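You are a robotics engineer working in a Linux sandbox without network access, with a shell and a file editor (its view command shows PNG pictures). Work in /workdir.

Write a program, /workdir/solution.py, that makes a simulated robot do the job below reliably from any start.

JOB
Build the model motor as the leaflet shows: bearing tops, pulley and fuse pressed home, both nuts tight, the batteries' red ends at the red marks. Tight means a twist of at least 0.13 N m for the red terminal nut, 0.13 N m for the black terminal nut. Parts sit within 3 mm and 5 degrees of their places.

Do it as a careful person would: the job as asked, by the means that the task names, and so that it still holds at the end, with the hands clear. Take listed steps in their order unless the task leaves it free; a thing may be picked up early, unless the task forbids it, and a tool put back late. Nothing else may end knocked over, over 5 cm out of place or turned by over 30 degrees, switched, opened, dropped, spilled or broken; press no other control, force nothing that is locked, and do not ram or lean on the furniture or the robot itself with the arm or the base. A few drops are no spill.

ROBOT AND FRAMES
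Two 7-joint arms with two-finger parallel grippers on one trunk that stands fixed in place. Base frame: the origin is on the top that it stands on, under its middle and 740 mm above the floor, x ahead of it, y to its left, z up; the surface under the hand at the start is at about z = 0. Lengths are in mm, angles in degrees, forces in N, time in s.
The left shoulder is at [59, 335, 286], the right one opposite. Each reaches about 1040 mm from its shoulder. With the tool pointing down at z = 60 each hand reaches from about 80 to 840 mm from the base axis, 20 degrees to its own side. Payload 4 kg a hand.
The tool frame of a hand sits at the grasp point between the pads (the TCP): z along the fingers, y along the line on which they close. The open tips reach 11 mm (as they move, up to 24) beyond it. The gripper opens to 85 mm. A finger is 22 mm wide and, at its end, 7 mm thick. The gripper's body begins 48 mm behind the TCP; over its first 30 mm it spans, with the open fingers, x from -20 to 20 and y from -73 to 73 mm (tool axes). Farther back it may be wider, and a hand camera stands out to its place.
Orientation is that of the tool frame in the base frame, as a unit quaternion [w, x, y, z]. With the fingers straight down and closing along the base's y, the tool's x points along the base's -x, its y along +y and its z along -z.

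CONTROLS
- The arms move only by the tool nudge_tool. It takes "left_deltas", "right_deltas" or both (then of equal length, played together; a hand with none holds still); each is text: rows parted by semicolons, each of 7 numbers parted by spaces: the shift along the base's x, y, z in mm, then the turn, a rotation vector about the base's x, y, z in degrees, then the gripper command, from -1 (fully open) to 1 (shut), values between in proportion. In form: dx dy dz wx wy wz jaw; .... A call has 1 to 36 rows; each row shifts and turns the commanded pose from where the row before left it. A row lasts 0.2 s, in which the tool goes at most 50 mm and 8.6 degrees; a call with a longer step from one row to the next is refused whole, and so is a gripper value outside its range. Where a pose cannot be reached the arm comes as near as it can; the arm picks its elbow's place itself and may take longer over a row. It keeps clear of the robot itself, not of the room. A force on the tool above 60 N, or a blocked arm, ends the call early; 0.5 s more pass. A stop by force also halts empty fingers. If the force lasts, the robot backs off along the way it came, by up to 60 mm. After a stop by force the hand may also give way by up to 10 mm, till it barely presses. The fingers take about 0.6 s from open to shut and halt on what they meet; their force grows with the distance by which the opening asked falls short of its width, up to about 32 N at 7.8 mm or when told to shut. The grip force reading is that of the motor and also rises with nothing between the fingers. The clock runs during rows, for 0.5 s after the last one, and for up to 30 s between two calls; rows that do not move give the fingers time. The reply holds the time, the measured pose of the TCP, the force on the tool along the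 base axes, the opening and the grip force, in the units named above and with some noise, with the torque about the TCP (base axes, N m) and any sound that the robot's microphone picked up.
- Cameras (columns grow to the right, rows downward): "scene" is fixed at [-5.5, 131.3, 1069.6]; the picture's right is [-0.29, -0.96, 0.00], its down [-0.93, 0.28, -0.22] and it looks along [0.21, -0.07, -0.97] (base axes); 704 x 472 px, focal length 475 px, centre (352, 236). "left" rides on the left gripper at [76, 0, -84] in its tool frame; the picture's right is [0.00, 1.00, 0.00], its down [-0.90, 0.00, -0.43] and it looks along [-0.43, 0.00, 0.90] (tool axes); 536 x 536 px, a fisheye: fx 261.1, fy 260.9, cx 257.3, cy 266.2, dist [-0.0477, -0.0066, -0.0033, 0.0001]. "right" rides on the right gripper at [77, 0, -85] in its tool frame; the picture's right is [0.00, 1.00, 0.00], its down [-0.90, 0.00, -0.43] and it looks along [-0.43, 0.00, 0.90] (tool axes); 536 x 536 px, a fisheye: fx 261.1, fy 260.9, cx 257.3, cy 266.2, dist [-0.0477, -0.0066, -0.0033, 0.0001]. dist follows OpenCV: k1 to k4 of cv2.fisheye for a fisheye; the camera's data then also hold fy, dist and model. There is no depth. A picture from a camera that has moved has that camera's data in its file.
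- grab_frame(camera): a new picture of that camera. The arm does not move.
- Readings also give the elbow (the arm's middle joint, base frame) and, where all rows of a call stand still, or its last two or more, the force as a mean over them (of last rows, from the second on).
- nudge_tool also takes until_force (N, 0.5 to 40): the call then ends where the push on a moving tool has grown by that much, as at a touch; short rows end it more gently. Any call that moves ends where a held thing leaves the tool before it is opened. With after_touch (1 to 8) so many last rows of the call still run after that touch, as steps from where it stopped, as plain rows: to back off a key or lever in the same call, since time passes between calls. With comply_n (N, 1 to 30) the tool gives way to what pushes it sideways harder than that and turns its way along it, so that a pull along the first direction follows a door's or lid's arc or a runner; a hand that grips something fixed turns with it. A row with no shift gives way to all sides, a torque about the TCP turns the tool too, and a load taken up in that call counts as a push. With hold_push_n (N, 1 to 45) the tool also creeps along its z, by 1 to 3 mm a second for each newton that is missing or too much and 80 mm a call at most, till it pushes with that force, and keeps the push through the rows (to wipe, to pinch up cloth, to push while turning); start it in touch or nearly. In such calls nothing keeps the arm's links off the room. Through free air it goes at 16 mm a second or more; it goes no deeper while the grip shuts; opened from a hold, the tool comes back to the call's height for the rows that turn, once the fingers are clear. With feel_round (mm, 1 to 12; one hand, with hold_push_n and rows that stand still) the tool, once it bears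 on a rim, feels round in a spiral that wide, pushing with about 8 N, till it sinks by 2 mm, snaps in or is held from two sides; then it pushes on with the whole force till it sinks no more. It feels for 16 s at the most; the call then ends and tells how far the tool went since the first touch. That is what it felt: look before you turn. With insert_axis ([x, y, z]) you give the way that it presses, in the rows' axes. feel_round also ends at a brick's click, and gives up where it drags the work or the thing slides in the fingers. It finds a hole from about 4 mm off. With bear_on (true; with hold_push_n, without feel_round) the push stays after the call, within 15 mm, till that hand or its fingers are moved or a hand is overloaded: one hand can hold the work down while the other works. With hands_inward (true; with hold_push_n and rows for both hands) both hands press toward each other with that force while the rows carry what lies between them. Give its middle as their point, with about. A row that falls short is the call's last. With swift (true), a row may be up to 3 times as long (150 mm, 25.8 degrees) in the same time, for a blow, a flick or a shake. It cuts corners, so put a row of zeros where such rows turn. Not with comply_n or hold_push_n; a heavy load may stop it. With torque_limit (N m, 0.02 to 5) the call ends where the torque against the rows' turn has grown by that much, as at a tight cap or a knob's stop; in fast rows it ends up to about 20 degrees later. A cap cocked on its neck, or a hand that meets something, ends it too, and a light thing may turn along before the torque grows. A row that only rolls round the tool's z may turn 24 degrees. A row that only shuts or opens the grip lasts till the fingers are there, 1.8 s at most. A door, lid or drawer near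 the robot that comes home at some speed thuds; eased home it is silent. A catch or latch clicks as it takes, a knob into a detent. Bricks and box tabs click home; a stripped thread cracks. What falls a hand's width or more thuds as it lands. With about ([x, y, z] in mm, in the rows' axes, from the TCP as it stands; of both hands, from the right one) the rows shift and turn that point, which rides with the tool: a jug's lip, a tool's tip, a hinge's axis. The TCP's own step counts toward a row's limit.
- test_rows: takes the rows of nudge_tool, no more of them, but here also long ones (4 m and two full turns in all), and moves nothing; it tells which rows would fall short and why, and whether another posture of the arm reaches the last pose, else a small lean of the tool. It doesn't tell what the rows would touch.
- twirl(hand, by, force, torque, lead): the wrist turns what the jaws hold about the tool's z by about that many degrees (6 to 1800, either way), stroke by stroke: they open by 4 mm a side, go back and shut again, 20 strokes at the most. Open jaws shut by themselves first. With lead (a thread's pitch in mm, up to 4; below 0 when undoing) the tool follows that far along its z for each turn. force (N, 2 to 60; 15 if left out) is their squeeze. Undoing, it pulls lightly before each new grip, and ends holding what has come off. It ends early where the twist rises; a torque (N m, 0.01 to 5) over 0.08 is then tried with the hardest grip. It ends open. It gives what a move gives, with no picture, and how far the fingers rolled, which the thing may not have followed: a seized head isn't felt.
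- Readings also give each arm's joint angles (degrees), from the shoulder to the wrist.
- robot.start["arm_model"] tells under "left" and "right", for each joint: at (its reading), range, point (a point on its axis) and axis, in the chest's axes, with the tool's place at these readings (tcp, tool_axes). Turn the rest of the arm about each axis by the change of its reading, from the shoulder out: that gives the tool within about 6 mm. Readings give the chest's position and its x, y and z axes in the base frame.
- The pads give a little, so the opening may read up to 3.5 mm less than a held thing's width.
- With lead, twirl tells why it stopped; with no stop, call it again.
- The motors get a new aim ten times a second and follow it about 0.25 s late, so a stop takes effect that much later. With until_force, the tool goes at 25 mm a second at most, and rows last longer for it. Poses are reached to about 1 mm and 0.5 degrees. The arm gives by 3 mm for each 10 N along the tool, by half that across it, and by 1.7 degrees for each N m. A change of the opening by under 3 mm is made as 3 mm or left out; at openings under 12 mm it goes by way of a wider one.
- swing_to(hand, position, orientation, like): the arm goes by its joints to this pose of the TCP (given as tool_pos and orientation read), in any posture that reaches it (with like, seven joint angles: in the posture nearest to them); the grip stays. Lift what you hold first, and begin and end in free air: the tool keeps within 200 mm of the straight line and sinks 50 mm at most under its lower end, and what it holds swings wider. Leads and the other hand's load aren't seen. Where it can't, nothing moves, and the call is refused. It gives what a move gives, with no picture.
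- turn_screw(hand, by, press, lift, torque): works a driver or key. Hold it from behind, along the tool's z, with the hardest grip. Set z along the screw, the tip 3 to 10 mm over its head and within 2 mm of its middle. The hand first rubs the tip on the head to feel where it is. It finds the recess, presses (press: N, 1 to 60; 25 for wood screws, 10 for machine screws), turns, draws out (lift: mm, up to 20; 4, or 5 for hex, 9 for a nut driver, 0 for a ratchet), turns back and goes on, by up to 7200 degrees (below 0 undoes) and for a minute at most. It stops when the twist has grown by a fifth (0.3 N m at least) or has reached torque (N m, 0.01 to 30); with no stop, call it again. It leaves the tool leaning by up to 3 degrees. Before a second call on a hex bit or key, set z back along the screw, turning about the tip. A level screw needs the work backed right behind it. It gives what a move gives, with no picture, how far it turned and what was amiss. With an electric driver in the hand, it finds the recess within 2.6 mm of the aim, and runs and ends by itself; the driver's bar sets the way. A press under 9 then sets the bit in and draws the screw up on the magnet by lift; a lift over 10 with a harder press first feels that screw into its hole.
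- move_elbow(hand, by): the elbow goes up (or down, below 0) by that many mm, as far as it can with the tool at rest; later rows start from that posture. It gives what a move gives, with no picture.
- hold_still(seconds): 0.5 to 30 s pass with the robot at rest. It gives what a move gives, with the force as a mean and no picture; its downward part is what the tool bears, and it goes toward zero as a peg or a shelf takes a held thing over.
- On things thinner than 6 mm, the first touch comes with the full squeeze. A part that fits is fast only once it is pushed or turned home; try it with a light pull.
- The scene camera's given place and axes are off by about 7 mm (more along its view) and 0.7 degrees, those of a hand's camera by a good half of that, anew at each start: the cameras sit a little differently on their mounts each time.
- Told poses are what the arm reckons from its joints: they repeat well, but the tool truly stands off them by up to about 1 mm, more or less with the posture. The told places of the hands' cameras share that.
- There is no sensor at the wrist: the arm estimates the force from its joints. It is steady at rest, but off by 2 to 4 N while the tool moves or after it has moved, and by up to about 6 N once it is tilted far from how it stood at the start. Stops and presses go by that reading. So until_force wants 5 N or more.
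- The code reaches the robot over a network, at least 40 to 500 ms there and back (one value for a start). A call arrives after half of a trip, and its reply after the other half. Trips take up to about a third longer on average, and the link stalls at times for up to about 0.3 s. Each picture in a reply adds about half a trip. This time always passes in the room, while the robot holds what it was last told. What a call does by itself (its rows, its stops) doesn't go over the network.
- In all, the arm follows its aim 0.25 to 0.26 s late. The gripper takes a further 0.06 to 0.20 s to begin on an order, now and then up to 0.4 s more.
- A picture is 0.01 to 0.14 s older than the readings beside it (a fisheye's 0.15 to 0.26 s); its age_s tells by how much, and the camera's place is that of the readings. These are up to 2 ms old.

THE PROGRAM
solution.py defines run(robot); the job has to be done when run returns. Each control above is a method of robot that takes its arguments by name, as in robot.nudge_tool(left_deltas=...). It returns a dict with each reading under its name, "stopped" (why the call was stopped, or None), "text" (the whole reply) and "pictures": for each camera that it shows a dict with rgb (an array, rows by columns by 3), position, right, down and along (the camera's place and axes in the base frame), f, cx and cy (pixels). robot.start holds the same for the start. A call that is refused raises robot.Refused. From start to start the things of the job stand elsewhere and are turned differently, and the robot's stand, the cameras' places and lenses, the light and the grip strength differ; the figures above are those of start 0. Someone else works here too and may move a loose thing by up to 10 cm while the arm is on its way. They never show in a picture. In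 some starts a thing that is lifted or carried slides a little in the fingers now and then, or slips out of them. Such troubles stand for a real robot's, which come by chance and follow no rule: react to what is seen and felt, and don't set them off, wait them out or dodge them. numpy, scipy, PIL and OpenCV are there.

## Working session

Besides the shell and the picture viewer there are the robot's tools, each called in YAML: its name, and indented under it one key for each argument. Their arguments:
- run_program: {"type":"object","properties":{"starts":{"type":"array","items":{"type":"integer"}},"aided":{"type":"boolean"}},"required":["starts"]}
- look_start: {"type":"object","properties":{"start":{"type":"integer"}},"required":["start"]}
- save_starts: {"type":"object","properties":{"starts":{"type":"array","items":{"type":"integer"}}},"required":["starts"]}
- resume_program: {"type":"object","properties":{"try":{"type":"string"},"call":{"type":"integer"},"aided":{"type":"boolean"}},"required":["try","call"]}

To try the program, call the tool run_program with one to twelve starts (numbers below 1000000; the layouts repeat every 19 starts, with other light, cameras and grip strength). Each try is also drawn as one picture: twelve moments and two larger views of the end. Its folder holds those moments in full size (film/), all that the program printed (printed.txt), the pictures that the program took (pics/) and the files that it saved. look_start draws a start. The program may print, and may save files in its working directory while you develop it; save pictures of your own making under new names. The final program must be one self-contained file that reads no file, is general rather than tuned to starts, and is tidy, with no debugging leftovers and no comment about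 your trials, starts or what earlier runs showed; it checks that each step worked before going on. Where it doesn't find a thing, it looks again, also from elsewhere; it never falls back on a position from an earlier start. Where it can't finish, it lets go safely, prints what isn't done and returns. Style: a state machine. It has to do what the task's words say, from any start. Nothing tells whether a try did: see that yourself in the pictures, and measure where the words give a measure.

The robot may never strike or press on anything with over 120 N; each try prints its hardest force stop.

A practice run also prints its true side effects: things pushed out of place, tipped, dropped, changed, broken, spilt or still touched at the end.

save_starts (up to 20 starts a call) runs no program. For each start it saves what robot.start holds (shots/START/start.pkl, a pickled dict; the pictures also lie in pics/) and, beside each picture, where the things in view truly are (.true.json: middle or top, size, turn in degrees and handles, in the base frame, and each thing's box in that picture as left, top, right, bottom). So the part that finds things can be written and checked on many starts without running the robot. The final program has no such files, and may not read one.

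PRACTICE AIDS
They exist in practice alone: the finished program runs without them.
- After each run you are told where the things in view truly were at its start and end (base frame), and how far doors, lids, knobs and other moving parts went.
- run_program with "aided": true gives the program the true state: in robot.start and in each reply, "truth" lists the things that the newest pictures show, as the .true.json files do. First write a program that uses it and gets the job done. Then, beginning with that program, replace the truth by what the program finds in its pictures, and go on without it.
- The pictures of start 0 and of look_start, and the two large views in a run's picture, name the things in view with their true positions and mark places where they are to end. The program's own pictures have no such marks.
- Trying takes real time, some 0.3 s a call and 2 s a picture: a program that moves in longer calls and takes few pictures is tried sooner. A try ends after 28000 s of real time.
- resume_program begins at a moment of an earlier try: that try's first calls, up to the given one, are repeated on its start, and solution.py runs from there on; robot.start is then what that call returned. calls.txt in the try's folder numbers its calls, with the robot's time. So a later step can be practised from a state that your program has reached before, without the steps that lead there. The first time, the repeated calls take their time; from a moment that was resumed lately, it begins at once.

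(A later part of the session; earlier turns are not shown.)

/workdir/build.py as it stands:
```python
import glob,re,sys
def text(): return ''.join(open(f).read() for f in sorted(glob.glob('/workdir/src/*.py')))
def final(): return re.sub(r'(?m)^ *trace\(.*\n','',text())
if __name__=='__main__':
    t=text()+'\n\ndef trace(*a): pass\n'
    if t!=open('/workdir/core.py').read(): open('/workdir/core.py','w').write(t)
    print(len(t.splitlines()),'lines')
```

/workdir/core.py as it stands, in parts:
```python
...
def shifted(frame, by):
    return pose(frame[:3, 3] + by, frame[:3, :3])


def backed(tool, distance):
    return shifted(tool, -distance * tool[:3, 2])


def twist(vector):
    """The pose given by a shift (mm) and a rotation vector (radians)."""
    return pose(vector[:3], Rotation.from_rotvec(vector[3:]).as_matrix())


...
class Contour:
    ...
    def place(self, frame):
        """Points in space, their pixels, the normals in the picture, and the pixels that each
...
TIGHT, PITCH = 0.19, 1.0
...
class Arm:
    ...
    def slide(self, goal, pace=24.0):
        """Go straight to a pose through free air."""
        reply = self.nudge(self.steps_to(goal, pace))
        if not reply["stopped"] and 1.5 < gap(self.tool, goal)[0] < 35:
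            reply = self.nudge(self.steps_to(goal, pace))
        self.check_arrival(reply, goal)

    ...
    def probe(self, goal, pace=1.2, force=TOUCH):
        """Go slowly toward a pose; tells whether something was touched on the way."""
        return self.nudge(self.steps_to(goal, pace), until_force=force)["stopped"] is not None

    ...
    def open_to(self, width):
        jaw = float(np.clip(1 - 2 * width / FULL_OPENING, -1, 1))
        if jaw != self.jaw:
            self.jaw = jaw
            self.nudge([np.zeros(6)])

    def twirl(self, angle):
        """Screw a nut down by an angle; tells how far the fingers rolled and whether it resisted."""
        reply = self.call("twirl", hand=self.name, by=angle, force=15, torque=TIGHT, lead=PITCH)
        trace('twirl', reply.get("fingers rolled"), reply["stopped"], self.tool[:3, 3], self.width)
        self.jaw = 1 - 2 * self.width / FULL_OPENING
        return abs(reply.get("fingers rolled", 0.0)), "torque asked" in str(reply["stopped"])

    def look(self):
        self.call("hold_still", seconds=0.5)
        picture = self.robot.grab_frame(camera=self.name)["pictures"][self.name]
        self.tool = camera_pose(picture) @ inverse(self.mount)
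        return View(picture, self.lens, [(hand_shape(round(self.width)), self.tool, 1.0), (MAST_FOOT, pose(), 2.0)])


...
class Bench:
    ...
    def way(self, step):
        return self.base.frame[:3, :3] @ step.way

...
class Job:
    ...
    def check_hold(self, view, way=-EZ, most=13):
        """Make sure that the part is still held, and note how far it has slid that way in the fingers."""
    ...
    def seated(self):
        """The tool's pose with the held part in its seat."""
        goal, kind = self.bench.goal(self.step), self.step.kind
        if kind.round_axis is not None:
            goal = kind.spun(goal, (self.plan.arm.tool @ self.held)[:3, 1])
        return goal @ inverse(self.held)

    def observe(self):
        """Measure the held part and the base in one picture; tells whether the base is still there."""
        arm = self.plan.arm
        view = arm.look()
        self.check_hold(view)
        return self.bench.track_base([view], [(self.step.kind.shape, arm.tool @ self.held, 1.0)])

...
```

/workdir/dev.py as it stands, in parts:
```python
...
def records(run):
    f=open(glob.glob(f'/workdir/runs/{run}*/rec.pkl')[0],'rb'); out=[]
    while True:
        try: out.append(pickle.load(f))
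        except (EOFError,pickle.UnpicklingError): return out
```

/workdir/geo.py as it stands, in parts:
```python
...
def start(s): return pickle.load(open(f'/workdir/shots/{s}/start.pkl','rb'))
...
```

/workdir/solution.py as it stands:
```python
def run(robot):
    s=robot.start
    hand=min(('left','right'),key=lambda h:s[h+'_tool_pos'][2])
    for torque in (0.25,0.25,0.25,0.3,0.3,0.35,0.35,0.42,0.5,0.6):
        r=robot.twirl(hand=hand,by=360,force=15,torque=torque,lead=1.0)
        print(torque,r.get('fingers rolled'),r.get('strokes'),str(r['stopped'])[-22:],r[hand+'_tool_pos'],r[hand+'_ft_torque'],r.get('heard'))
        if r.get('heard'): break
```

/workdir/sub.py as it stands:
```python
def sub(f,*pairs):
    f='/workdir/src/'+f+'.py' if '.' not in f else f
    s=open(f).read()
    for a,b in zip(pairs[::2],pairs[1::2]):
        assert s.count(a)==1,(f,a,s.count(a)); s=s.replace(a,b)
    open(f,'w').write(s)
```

resume_program:
  try: "059_start209"
  call: 876

```text
start 209: the program ran to its end; ended at 2341 s after 10 calls; force stops 0; side effects: none; picture: runs/061_start209/film.png
truly, at the start (base frame, mm): motor base middle [277.0, 32.0, 34.0], turned -24.0 degrees; steel yoke middle [440.0, 236.0, 28.0], turned 170.0 degrees; red magnet middle [365.0, 331.0, 20.0], turned -158.0 degrees; blue magnet middle [319.0, 303.0, 20.0], turned -94.0 degrees; bearing post middle [404.0, 378.0, 31.0], turned 50.0 degrees; bearing post middle [384.0, -174.0, 31.0], turned 109.0 degrees; wound armature middle [443.0, -232.0, 29.0], turned -98.0 degrees; brush holder middle [283.0, -160.0, 29.0], turned -90.0 degrees; brush holder middle [388.0, -380.0, 9.0], turned -9.0 degrees; fat green battery middle [127.0, 194.0, 13.0], turned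 -99.0 degrees; fat green battery middle [264.0, 236.0, 18.0], turned -92.0 degrees; bearing top middle [359.0, 275.0, 11.0], turned 49.0 degrees; bearing top middle [372.0, -219.0, 11.0], turned -152.0 degrees; orange pulley middle [375.0, -285.0, 12.0], turned -90.0 degrees; red terminal nut middle [313.0, -364.0, 9.0], turned 10.0 degrees; black terminal nut middle [186.0, -280.0, 9.0], turned -27.0 degrees
truly, at the end (base frame, mm): motor base middle [283.0, 47.0, 34.0], turned -54.0 degrees; steel yoke middle [290.0, 82.0, 37.0], turned -54.0 degrees; red magnet middle [312.0, 98.0, 58.0], turned 126.0 degrees; blue magnet middle [267.0, 65.0, 58.0], turned -54.0 degrees; bearing post middle [340.0, 13.0, 41.0], turned -54.0 degrees; bearing post middle [268.0, 113.0, 41.0], turned 126.0 degrees; wound armature middle [308.0, 57.0, 58.0], turned -53.0 degrees; brush holder middle [344.0, 53.0, 38.0], turned -54.0 degrees; brush holder middle [302.0, 21.0, 38.0], turned 123.0 degrees; fat green battery middle [127.0, 194.0, 13.0], turned -99.0 degrees; fat green battery middle [264.0, 238.0, 18.0], turned -92.0 degrees; bearing top middle [340.0, 13.0, 68.0], turned 126.0 degrees; bearing top middle [268.0, 113.0, 68.0], turned -54.0 degrees; orange pulley middle [351.0, -2.0, 58.0], turned -144.0 degrees; red terminal nut middle [352.0, 58.0, 69.0], turned -151.0 degrees; black terminal nut middle [294.0, 16.0, 69.0], turned 89.0 degrees
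0.25 251.0 10 o the torque asked for [300.1, 13.1, 86.0] [-0.33, -0.36, 0.0] None
0.25 9.0 2 o the torque asked for [300.4, 13.2, 86.0] [-0.23, -0.21, 0.05] None
0.25 1.0 2 o the torque asked for [300.1, 13.3, 86.0] [-0.02, -0.21, 0.2] None
0.3 0.0 2 o the torque asked for [299.5, 13.9, 86.2] [-0.24, -0.26, 0.01] None
0.3 2.0 2 o the torque asked for [299.7, 13.7, 86.2] [-0.2, -0.17, 0.03] None
0.35 1.0 2 o the torque asked for [299.2, 13.6, 86.1] [-0.27, -0.21, 0.06] None
0.35 1.0 2 o the torque asked for [299.4, 13.1, 86.2] [-0.24, 0.02, 0.1] None
0.42 60.0 3 o the torque asked for [296.2, 19.4, 86.3] [-0.04, -0.07, 0.07] None
0.5 1.0 2 o the torque asked for [295.4, 19.0, 86.3] [-0.03, -0.25, -0.05] None
0.6 1.0 2 o the torque asked for [293.2, 17.6, 86.4] [-0.18, -0.06, -0.09] None
```

```bash
cd /workdir && python - <<'EOF'
from sub import sub
sub('g_arm','TIGHT, PITCH = 0.19, 1.0','TIGHT, PITCH = 0.24, 1.0')
sub('k_job','''        """Run the nut down till it resists, and again to prove that it turns no further."""''',
'''        """Run the nut down till two twists in a row turn it no further; one that only binds still creeps on."""''')
sub('k_job','''        for _ in range(6 if arm.tool[2, 3] < tool[2, 3] + 4 else 0):
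            rolled, resisted = arm.twirl(1800)
            if resisted and rolled < 20:
                self.fast.add(step.name)
                break
''','''        stood = free = 0
        for _ in range(12 if arm.tool[2, 3] < tool[2, 3] + 4 else 0):
            rolled, resisted = arm.twirl(1800)
            stood, free = stood + 1 if resisted and rolled < 5 else 0, free + (not resisted)
            if stood == 2:
                self.fast.add(step.name)
            if stood == 2 or free == 5:
                break
''')
EOF
cat >> exp.py <<'EOF'
def slips(robot):
    """let some parts go at their seats, as if they had slipped"""
    import core,zlib
    names=[{'red magnet','rear bearing top','pulley','black side brush holder','red nut','rear battery'},
           {'yoke','front post','front bearing top','armature','black nut','fuse'}][int(robot.start['left_tool_pos'][0]*10)%1 or len(__import__('glob').glob('/workdir/tmp/slipmark*'))%2]
    open(f'/workdir/tmp/slipmark{zlib.crc32(robot.start["pictures"]["scene"]["rgb"].tobytes())}','w')
    insert=core.Job.insert
    def insert2(job):
        if job.step.name not in names: return insert(job)
        names.discard(job.step.name); arm,step,way=job.plan.arm,job.step,job.bench.way(job.step)
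        job.observe(); arm.slide(core.shifted(job.seated(),-way*(step.depth+3)),2)
        arm.probe(core.shifted(job.seated(),-way*1.5),1.5)
        print('forced slip',step.name)
        arm.open_to(max(job.plan.place.opening,arm.width)); arm.slide(core.backed(arm.tool,45),6); arm.open_to(0)
        job.check_hold(arm.look())
    insert2.__name__='insert'
    core.Job.insert=insert2
EOF
rm -f tmp/slipmark*; python build.py && printf "import sys; sys.path.insert(0,'/workdir'); import dev, exp\ndef run(robot):\n    exp.slips(robot); dev.main(robot)\n" > solution.py; python -c "import solution"
```

```text
2740 lines
```

run_program:
  starts: [203,209]
  aided: false

```text
start 203: the program ran to its end; ended at 3299 s after 1100 calls; force stops 1, the hardest at 60 N; side effects: none; picture: runs/062_start203/film.png
truly, at the start (base frame, mm): motor base middle [283.0, -87.0, 34.0], turned -88.0 degrees; steel yoke middle [433.0, 128.0, 28.0], turned -90.0 degrees; red magnet middle [324.0, 259.0, 20.0], turned 100.0 degrees; blue magnet middle [342.0, 208.0, 20.0], turned -14.0 degrees; bearing post middle [416.0, 181.0, 31.0], turned -166.0 degrees; bearing post middle [393.0, -344.0, 31.0], turned -65.0 degrees; wound armature middle [443.0, -332.0, 29.0], turned -137.0 degrees; brush holder middle [284.0, -260.0, 29.0], turned -90.0 degrees; brush holder middle [284.0, -315.0, 29.0], turned -90.0 degrees; fat green battery middle [53.0, 240.0, 13.0], turned 157.0 degrees; fat green battery middle [275.0, 138.0, 18.0], turned -90.0 degrees; bearing top middle [312.0, 159.0, 11.0], turned 3.0 degrees; bearing top middle [347.0, -312.0, 11.0], turned -90.0 degrees; orange pulley middle [348.0, -388.0, 12.0], turned -99.0 degrees; red terminal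 nut middle [323.0, -522.0, 9.0], turned -89.0 degrees; black terminal nut middle [204.0, -450.0, 7.0], turned 158.0 degrees
truly, at the end (base frame, mm): motor base middle [284.0, -89.0, 34.0], turned -88.0 degrees; steel yoke middle [310.0, -63.0, 37.0], turned 92.0 degrees; red magnet middle [338.0, -63.0, 58.0], turned -88.0 degrees; blue magnet middle [282.0, -65.0, 58.0], turned 92.0 degrees; bearing post middle [308.0, -26.0, 41.0], turned -88.0 degrees; bearing post middle [313.0, -149.0, 41.0], turned 92.0 degrees; wound armature middle [311.0, -95.0, 58.0], turned -98.0 degrees; brush holder middle [285.0, -120.0, 38.0], turned 92.0 degrees; brush holder middle [338.0, -119.0, 38.0], turned -88.0 degrees; fat green battery middle [53.0, 240.0, 13.0], turned 157.0 degrees; fat green battery middle [275.0, 138.0, 18.0], turned -90.0 degrees; bearing top middle [308.0, -26.0, 68.0], turned 92.0 degrees; bearing top middle [313.0, -149.0, 68.0], turned -88.0 degrees; orange pulley middle [313.0, -168.0, 58.0], turned -178.0 degrees; red terminal nut middle [348.0, -118.0, 69.0], turned -65.0 degrees; black terminal nut middle [204.0, -450.0, 7.0], turned 158.0 degrees
forced slip red magnet
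red magnet: the part has slipped out of the fingers
red magnet: the part has slipped out of the fingers
forced slip rear bearing top
rear bearing top: the part has slipped out of the fingers
rear bearing top: the part would not go in
front bearing top: the part is not where it was
forced slip pulley
pulley: the part has slipped out of the fingers
forced slip black side brush holder
black side brush holder: the part has slipped out of the fingers
forced slip red nut
red nut: the part has slipped out of the fingers
red nut: the nut would not come tight
Not done: red nut, black nut, fuse, rear battery, front battery

start 209: the program ran to its end; ended at 2879 s after 1159 calls; force stops 0; side effects: none; picture: runs/062_start209/film.png
truly, at the start (base frame, mm): motor base middle [277.0, 32.0, 34.0], turned -24.0 degrees; steel yoke middle [440.0, 236.0, 28.0], turned 170.0 degrees; red magnet middle [365.0, 331.0, 20.0], turned -158.0 degrees; blue magnet middle [319.0, 303.0, 20.0], turned -94.0 degrees; bearing post middle [404.0, 378.0, 31.0], turned 50.0 degrees; bearing post middle [384.0, -174.0, 31.0], turned 109.0 degrees; wound armature middle [443.0, -232.0, 29.0], turned -98.0 degrees; brush holder middle [283.0, -160.0, 29.0], turned -90.0 degrees; brush holder middle [388.0, -380.0, 9.0], turned -9.0 degrees; fat green battery middle [127.0, 194.0, 13.0], turned -99.0 degrees; fat green battery middle [264.0, 236.0, 18.0], turned -92.0 degrees; bearing top middle [359.0, 275.0, 11.0], turned 49.0 degrees; bearing top middle [372.0, -219.0, 11.0], turned -152.0 degrees; orange pulley middle [375.0, -285.0, 12.0], turned -90.0 degrees; red terminal nut middle [313.0, -364.0, 9.0], turned 10.0 degrees; black terminal nut middle [186.0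, -280.0, 9.0], turned -27.0 degrees
truly, at the end (base frame, mm): motor base middle [277.0, 36.0, 34.0], turned -29.0 degrees; steel yoke middle [268.0, 71.0, 37.0], turned -28.0 degrees; red magnet middle [282.0, 95.0, 58.0], turned 152.0 degrees; blue magnet middle [255.0, 46.0, 58.0], turned -28.0 degrees; bearing post middle [344.0, 29.0, 41.0], turned 152.0 degrees; bearing post middle [235.0, 88.0, 41.0], turned 152.0 degrees; wound armature middle [296.0, 56.0, 58.0], turned -28.0 degrees; brush holder middle [330.0, 67.0, 38.0], turned -31.0 degrees; brush holder middle [305.0, 20.0, 38.0], turned 151.0 degrees; fat green battery middle [247.0, -6.0, 27.0], turned -29.0 degrees; fat green battery middle [192.0, 23.0, 27.0], turned -29.0 degrees; bearing top middle [344.0, 29.0, 68.0], turned 151.0 degrees; bearing top middle [235.0, 88.0, 68.0], turned -28.0 degrees; orange pulley middle [359.0, 21.0, 58.0], turned -118.0 degrees; red terminal nut middle [335.0, 75.0, 69.0], turned 102.0 degrees; black terminal nut middle [300.0, 12.0, 69.0], turned -141.0 degrees
forced slip yoke
yoke: the part has slipped out of the fingers
forced slip front post
front post: the part has slipped out of the fingers
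forced slip armature
armature: the part has slipped out of the fingers
forced slip front bearing top
front bearing top: the part has slipped out of the fingers
forced slip black nut
black nut: the part has slipped out of the fingers
forced slip fuse
fuse: the part has slipped out of the fingers
The motor is built.
```

```bash
cd /workdir; grep -E "twirl|TROUBLE|== tighten|check (red|black) nut|HEARD" runs/062_start203/log.txt | tail -48 | cut -c1-150 | sed 's/the twist at the wrist rose to the torque asked for/RES/'; echo; grep -E "twirl|== tighten" runs/062_start209/log.txt | cut -c1-150 | sed 's/the twist at the wrist rose to the torque asked for/RES/'; tail -1 runs/062_start209/log.txt | cut -c1-60;  tail -1 runs/062_start203/log.txt | cut -c1-60
```

```text
[1009 1274s] twirl 63.0 RES [ 346.2 -116.6   89.4] 28.4
[1010 1282s] twirl 1.0 RES [ 346.2 -116.5   89.3] 28.4
[1011 1293s] twirl 70.0 RES [ 346.  -116.9   89.3] 28.4
[1012 1319s] twirl 208.0 RES [ 346.7 -116.9   89.1] 28.4
[1013 1335s] twirl 54.0 RES [ 346.4 -116.9   88.9] 28.4
[1022 1341s] check red nut [(0.79, 0.5), (0.8, 0.8), (0.8, 0.7), (0.76, 1.3), (0.78, 1.4), (0.77, 1.0), (0.78, 1.2)] [-0.3 -0.3 -0.1]
[1022 1341s] == tighten red nut
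[1030 1359s] twirl 61.0 RES [ 346.4 -117.8   89.9] 28.4
[1031 1369s] twirl 71.0 RES [ 346.  -117.3   89.6] 28.4
[1032 1411s] twirl 344.0 None [ 345.6 -118.3   90. ] 28.0
[1033 1418s] twirl 2.0 RES [ 345.  -118.5   89.8] 29.6
[1034 1432s] twirl 63.0 RES [ 347.1 -117.8   89.4] 28.4
[1035 1438s] twirl 1.0 RES [ 347.  -117.7   89.3] 28.4
[1036 1450s] twirl 53.0 RES [ 346.2 -117.8   89.5] 28.4
[1037 1460s] twirl 67.0 RES [ 346.1 -117.3   89.5] 28.4
[1038 1478s] twirl 68.0 RES [ 346.7 -118.2   89. ] 28.4
[1039 1485s] twirl 2.0 RES [ 346.7 -117.7   88.8] 28.4
[1040 1495s] twirl 61.0 RES [ 347.5 -116.9   88.7] 28.4
[1041 1503s] twirl 0.0 RES [ 347.7 -116.9   88.4] 28.4
[1050 1511s] check red nut [(0.74, 0.3), (0.79, 1.2), (0.77, 1.1), (0.79, 2.2), (0.74, 2.3), (0.77, 1.5), (0.78, 1.7)] [-0.2 -0.1 -0.1]
[1050 1511s] == tighten red nut
[1058 1527s] twirl 2.0 RES [ 345.8 -117.6   91.4] 28.4
[1059 1539s] twirl 46.0 RES [ 345.3 -117.5   91.5] 28.4
[1060 1548s] twirl 2.0 RES [ 345.2 -117.3   91.5] 28.4
[1061 1565s] twirl 70.0 RES [ 347.1 -118.4   91.7] 28.4
[1062 1578s] twirl 72.0 RES [ 347.1 -117.2   91.2] 28.4
[1063 1589s] twirl 67.0 RES [ 347.  -117.4   91. ] 28.4
[1064 1611s] twirl 32.0 RES [ 346.8 -117.3   91.1] 28.4
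[1065 1620s] twirl 1.0 RES [ 346.8 -117.1   91.1] 28.8
[1066 1630s] twirl 31.0 RES [ 346.6 -117.1   91. ] 28.0
[1067 1657s] twirl 163.0 RES [ 347.2 -117.7   90.7] 29.6
[1068 1668s] twirl 2.0 RES [ 347.5 -118.1   90.6] 28.4
[1069 1684s] twirl 71.0 RES [ 346.6 -117.8   90.3] 28.4
[1078 1690s] check red nut [(0.67, 0.3), (0.67, 0.4), (0.67, 0.3), (0.65, 1.4), (0.69, 1.6), (0.66, 0.7), (0.67, 0.9)] [-0.2 -0.3 -0. ]
[1078 1690s] == tighten red nut
[1086 1706s] twirl 2.0 RES [ 347.  -117.9   90.6] 28.4
[1087 1728s] twirl 67.0 RES [ 347.  -117.7   90.1] 28.4
[1088 1757s] twirl 173.0 RES [ 346.7 -118.7   89.3] 28.4
[1089 1764s] twirl 2.0 RES [ 346.7 -118.7   89.2] 28.4
[1090 1791s] twirl 172.0 RES [ 346.7 -118.4   89.3] 28.4
[1091 1807s] twirl 67.0 RES [ 346.3 -118.8   89.3] 28.8
[1092 1819s] twirl 52.0 RES [ 346.2 -118.7   89.5] 28.4
[1093 1830s] twirl 67.0 RES [ 347.2 -119.    89.5] 28.4
[1094 1876s] twirl 391.0 RES [ 347.  -118.6   89.3] 28.8
[1095 1888s] twirl 69.0 RES [ 346.  -119.3   89.2] 28.4
[1096 1900s] twirl 37.0 RES [ 346.5 -118.6   89.2] 28.8
[1097 1915s] twirl 60.0 RES [ 347.2 -119.5   88.8] 28.4
[1098 1916s] TROUBLE the nut would not come tight

[740 746s] twirl 360.0 None [332.3  76.   93.4] 28.5
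[750 754s] == tighten red nut
[758 800s] twirl 870.0 None [332.3  76.8  87.5] 28.1
[759 849s] twirl 660.0 None [333.2  77.2  86.9] 27.7
[760 869s] twirl 177.0 RES [332.8  76.8  86.7] 28.9
[761 883s] twirl 43.0 RES [332.6  77.1  86. ] 28.9
[762 891s] twirl 2.0 RES [331.3  77.   85.5] 28.9
[763 897s] twirl 1.0 RES [331.2  76.8  85.4] 28.9
[879 1039s] == tighten black nut
[887 1084s] twirl 880.0 None [302.4  11.6  87.7] 28.1
[888 1133s] twirl 609.0 None [302.4  10.9  86.5] 27.4
[889 1154s] twirl 163.0 RES [302.3  10.8  86.2] 28.5
[890 1164s] twirl 61.0 RES [301.7  10.7  86.3] 28.5
[891 1201s] twirl 256.0 RES [301.8  11.   86.4] 28.5
[892 1210s] twirl 0.0 RES [302.1  11.2  86.3] 28.1
[893 1220s] twirl 7.0 RES [303.   10.8  86. ] 28.5
[894 1229s] twirl 0.0 RES [303.4  10.9  86. ] 28.1
[895 1238s] twirl 1.0 RES [302.9  11.   86.1] 28.1
[1158 1646s] == finish front battery
[1098 1916s] == finish red nut
```

```bash
cd /workdir && python - <<'EOF'
from sub import sub
sub('g_arm','TIGHT, PITCH = 0.24, 1.0','TIGHT, TIGHTER, PITCH = 0.19, 0.25, 1.0')
sub('g_arm','def twirl(self, angle):','def twirl(self, angle, torque=TIGHT):')
sub('g_arm','torque=TIGHT, lead=PITCH','torque=torque, lead=PITCH')
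sub('k_job','''        """Run the nut down till two twists in a row turn it no further; one that only binds still creeps on."""''',
'''        """Run the nut down till it has twice stood fast; one that resists but creeps on gets a harder twist."""''')
sub('k_job','''        stood = free = 0
        for _ in range(12 if arm.tool[2, 3] < tool[2, 3] + 4 else 0):
            rolled, resisted = arm.twirl(1800)
            stood, free = stood + 1 if resisted and rolled < 5 else 0, free + (not resisted)
            if stood == 2:
                self.fast.add(step.name)
            if stood == 2 or free == 5:
                break
''','''        stood, spun, torque = 0, 0, TIGHT
        for _ in range(12 if arm.tool[2, 3] < tool[2, 3] + 4 else 0):
            rolled, resisted = arm.twirl(1800, torque)
            stood, spun = stood + (resisted and rolled < 5), spun + (not resisted)
            torque = TIGHTER if resisted and rolled >= 5 and torque == TIGHT else TIGHT
            if stood == 2:
                self.fast.add(step.name)
            if stood == 2 or spun == 6:
                break
''')
EOF
./py - <<'EOF' 2>&1 | tail -20
import sys; sys.path.insert(0,'/workdir')
import dev
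for r in dev.records('062_start203'):
    if len(r)>3 and r[2].get('stopped') and ('60' in str(r[2]['stopped']) or 'exceed' in str(r[2]['stopped']) or 'overload' in str(r[2]['stopped'])): print(r[3],r[0],str(r[1])[-150:],r[2]['stopped'])
EOF
grep -E "TROUBLE|check |== (choose|take_stock|press|pinch)" runs/062_start203/log.txt | sed -E 's/\[\(.*\)\]/../' | cut -c1-90 | sed -n 4,62p | tr '\n' '|'; echo; grep -A3 TROUBLE runs/062_start209/log.txt | grep -c . ; grep -E "TROUBLE|== take_stock" runs/062_start209/log.txt | cut -c1-60
```

```text
216 nudge_tool  0.000 0.000 0.000 1.000', 'hold_push_n': 8.0, 'insert_axis': [0.0015752076371199808, -0.0018915778569733792, -0.9999969703224664], 'feel_round': 2.5} stopped in row 3 (left hand): the force on the tool passed its limit at 60 N (the readings are from after the stop); the commanded pose is now the measured one
[134 131s] == choose yoke|[168 154s] TROUBLE the part has slipped out of the fingers|[176 158s] check red magnet .. [-1.6 -1.3  4.2]|[182 164s] check red magnet .. [0.1 0.5 2.9]|[182 164s] == take_stock red magnet|[182 164s] == choose red magnet|[218 192s] TROUBLE the part has slipped out of the fingers|[227 197s] check red magnet .. [-0.3  0.5  0. ]|[227 197s] == choose red magnet|[264 224s] check blue magnet .. [-0.2  0.4  0. ]|[264 224s] == choose blue magnet|[305 258s] check rear post .. [-0.1 -0.3 -0. ]|[305 259s] == choose rear post|[346 287s] check front post .. [ 0.4  0.2 -0. ]|[346 287s] == choose front post|[383 311s] check armature .. [ 0.1 -0.7  0.2]|[383 311s] == choose armature|[416 342s] TROUBLE the part has slipped out of the fingers|[424 346s] check rear bearing top .. [5.  2.5 6.9]|[430 350s] check rear bearing top .. [5.5 0.1 2.8]|[430 350s] == take_stock rear bearing top|[444 357s] == choose rear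 bearing top|[497 434s] TROUBLE the part would not go in|[506 442s] == choose rear bearing top|[548 490s] check rear bearing top .. [-0.3  0.3 -0.1]|[548 490s] == choose rear bearing top|[563 505s] TROUBLE the part is not where it was|[564 505s] == take_stock front bearing top|[628 555s] == choose front bearing top|[671 592s] check front bearing top .. [ 0.3 -0.2 -0. ]|[671 592s] == choose front bearing top|[701 652s] == choose pulley|[735 673s] TROUBLE the part has slipped out of the fingers|[744 678s] check pulley .. [ 2.4 -0.6 -0. ]|[744 678s] == choose pulley|[744 678s] == pinch pulley|[762 693s] check pulley .. [ 1.  -0.5 -0. ]|[762 693s] == choose pulley|[804 736s] check red side brush holder .. [-0.2 -0.3  0.1]|[804 736s] == choose red side brush holder|[837 761s] TROUBLE the part has slipped out of the fingers|[847 768s] check black side brush holder .. [-0.2  0.1  0. ]|[847 768s] == choose black side brush holder|[886 870s] == choose red nut|[925 914s] == choose red nut|[958 936s] TROUBLE the part has slipped out of the fingers|[966 940s] check red nut .. [-0.4 -0.5  4.2]|[966 940s] == choose red nut|[994 1186s] check red nut .. [-0.1 -0.4 -0.1]|[994 1186s] == choose red nut|[1022 1341s] check red nut .. [-0.3 -0.3 -0.1]|[1022 1341s] == choose red nut|[1050 1511s] check red nut .. [-0.2 -0.1 -0.1]|[1050 1511s] == choose red nut|[1078 1690s] check red nut .. [-0.2 -0.3 -0. ]|[1078 1690s] == choose red nut|[1098 1916s] TROUBLE the nut would not come tight|
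29
[73 96s] == take_stock None
[139 155s] TROUBLE the part has slipped out of the fingers
[299 277s] TROUBLE the part has slipped out of the fingers
[342 306s] TROUBLE the part has slipped out of the fingers
[425 389s] TROUBLE the part has slipped out of the fingers
[871 1032s] TROUBLE the part has slipped out of the fingers
[978 1373s] TROUBLE the part has slipped out of the fingers
[979 1374s] == take_stock fuse
```

```bash
cd /workdir && ./fin && ./py tmp/lint.py; awk 'length>120' solution.py | head; grep -n "trace(\|import dev\|exp\.slips\|open(\|pickle\|truth" solution.py | head; cp solution.py tmp/final_v10.py; rm -rf tmp/src_v10; cp -r src tmp/src_v10; diff tmp/final_v9.py solution.py; md5sum solution.py
```

```text
2f85905ad43756a0249143b3e42ba431  solution.py
CHK 2170 print(f"{name}: {trouble}")
CHK 2701 print("Not done: " + ", ".join(undone) if undone else "The motor is built.")
UNUSED def press
UNUSED def pinch
UNUSED def tighten
2706
1220c1220
< TIGHT, PITCH = 0.19, 1.0
---
> TIGHT, TIGHTER, PITCH = 0.19, 0.25, 1.0
1381c1381
<     def twirl(self, angle):
---
>     def twirl(self, angle, torque=TIGHT):
1383c1383
<         reply = self.call("twirl", hand=self.name, by=angle, force=15, torque=TIGHT, lead=PITCH)
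---
>         reply = self.call("twirl", hand=self.name, by=angle, force=15, torque=torque, lead=PITCH)
2228a2229,2230
>             if self.fell_into_seat():
>                 return self.choose
2527c2529,2544
<         """See from two sides, and in doubt from two more, that the step's part is in its seat."""
---
>         """Go on only if the step's part is seen in its seat."""
>         if not self.is_seated():
>             raise Trouble("the part is not in its seat")
>         return self.choose
> 
>     def fell_into_seat(self):
>         """Whether the step's part, which has gone missing, has come to lie in its own seat."""
>         self.bench.built[self.step.name], self.last_seen = self.step.seat, self.bench.goal(self.step)
>         try:
>             return self.is_seated()
>         except Trouble:
>             self.unbuild()
>             raise
> 
>     def is_seated(self):
>         """See from two sides, and in doubt from two more, whether the step's part is in its seat."""
2537c2554
<                 return self.choose
---
>                 return True
2541c2558
<         raise Trouble("the part is not in its seat")
---
>         return False
2545c2562
<         self.hints = [self.bench.placed(self.step).middle]
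---
>         self.hints = self.hints[:3] + [self.bench.placed(self.step).middle]
2618c2635
<         """Run the nut down till it resists, and again to prove that it turns no further."""
---
>         """Run the nut down till it has twice stood fast; one that resists but creeps on gets a harder twist."""
2624,2626c2641,2646
<         for _ in range(6 if arm.tool[2, 3] < tool[2, 3] + 4 else 0):
<             rolled, resisted = arm.twirl(1800)
<             if resisted and rolled < 20:
---
>         stood, spun, torque = 0, 0, TIGHT
>         for _ in range(12 if arm.tool[2, 3] < tool[2, 3] + 4 else 0):
>             rolled, resisted = arm.twirl(1800, torque)
>             stood, spun = stood + (resisted and rolled < 5), spun + (not resisted)
>             torque = TIGHTER if resisted and rolled >= 5 and torque == TIGHT else TIGHT
>             if stood == 2:
2627a2648
>             if stood == 2 or spun == 6:
2640c2661,2663
<         if self.held is not None and not self.holds():
---
>         slipped = self.held is not None and not self.holds()
>         over_base = slipped and self.bench.on_base(self.plan.arm.tool[:3, 3])
>         if slipped:
2647,2649c2670,2672
<         if self.held is None:
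<             return self.take_stock
<         return self.set_down
---
>         if self.held is not None:
>             return self.set_down
>         return self.choose if over_base and self.fell_into_seat() else self.take_stock
2f85905ad43756a0249143b3e42ba431  solution.py
```

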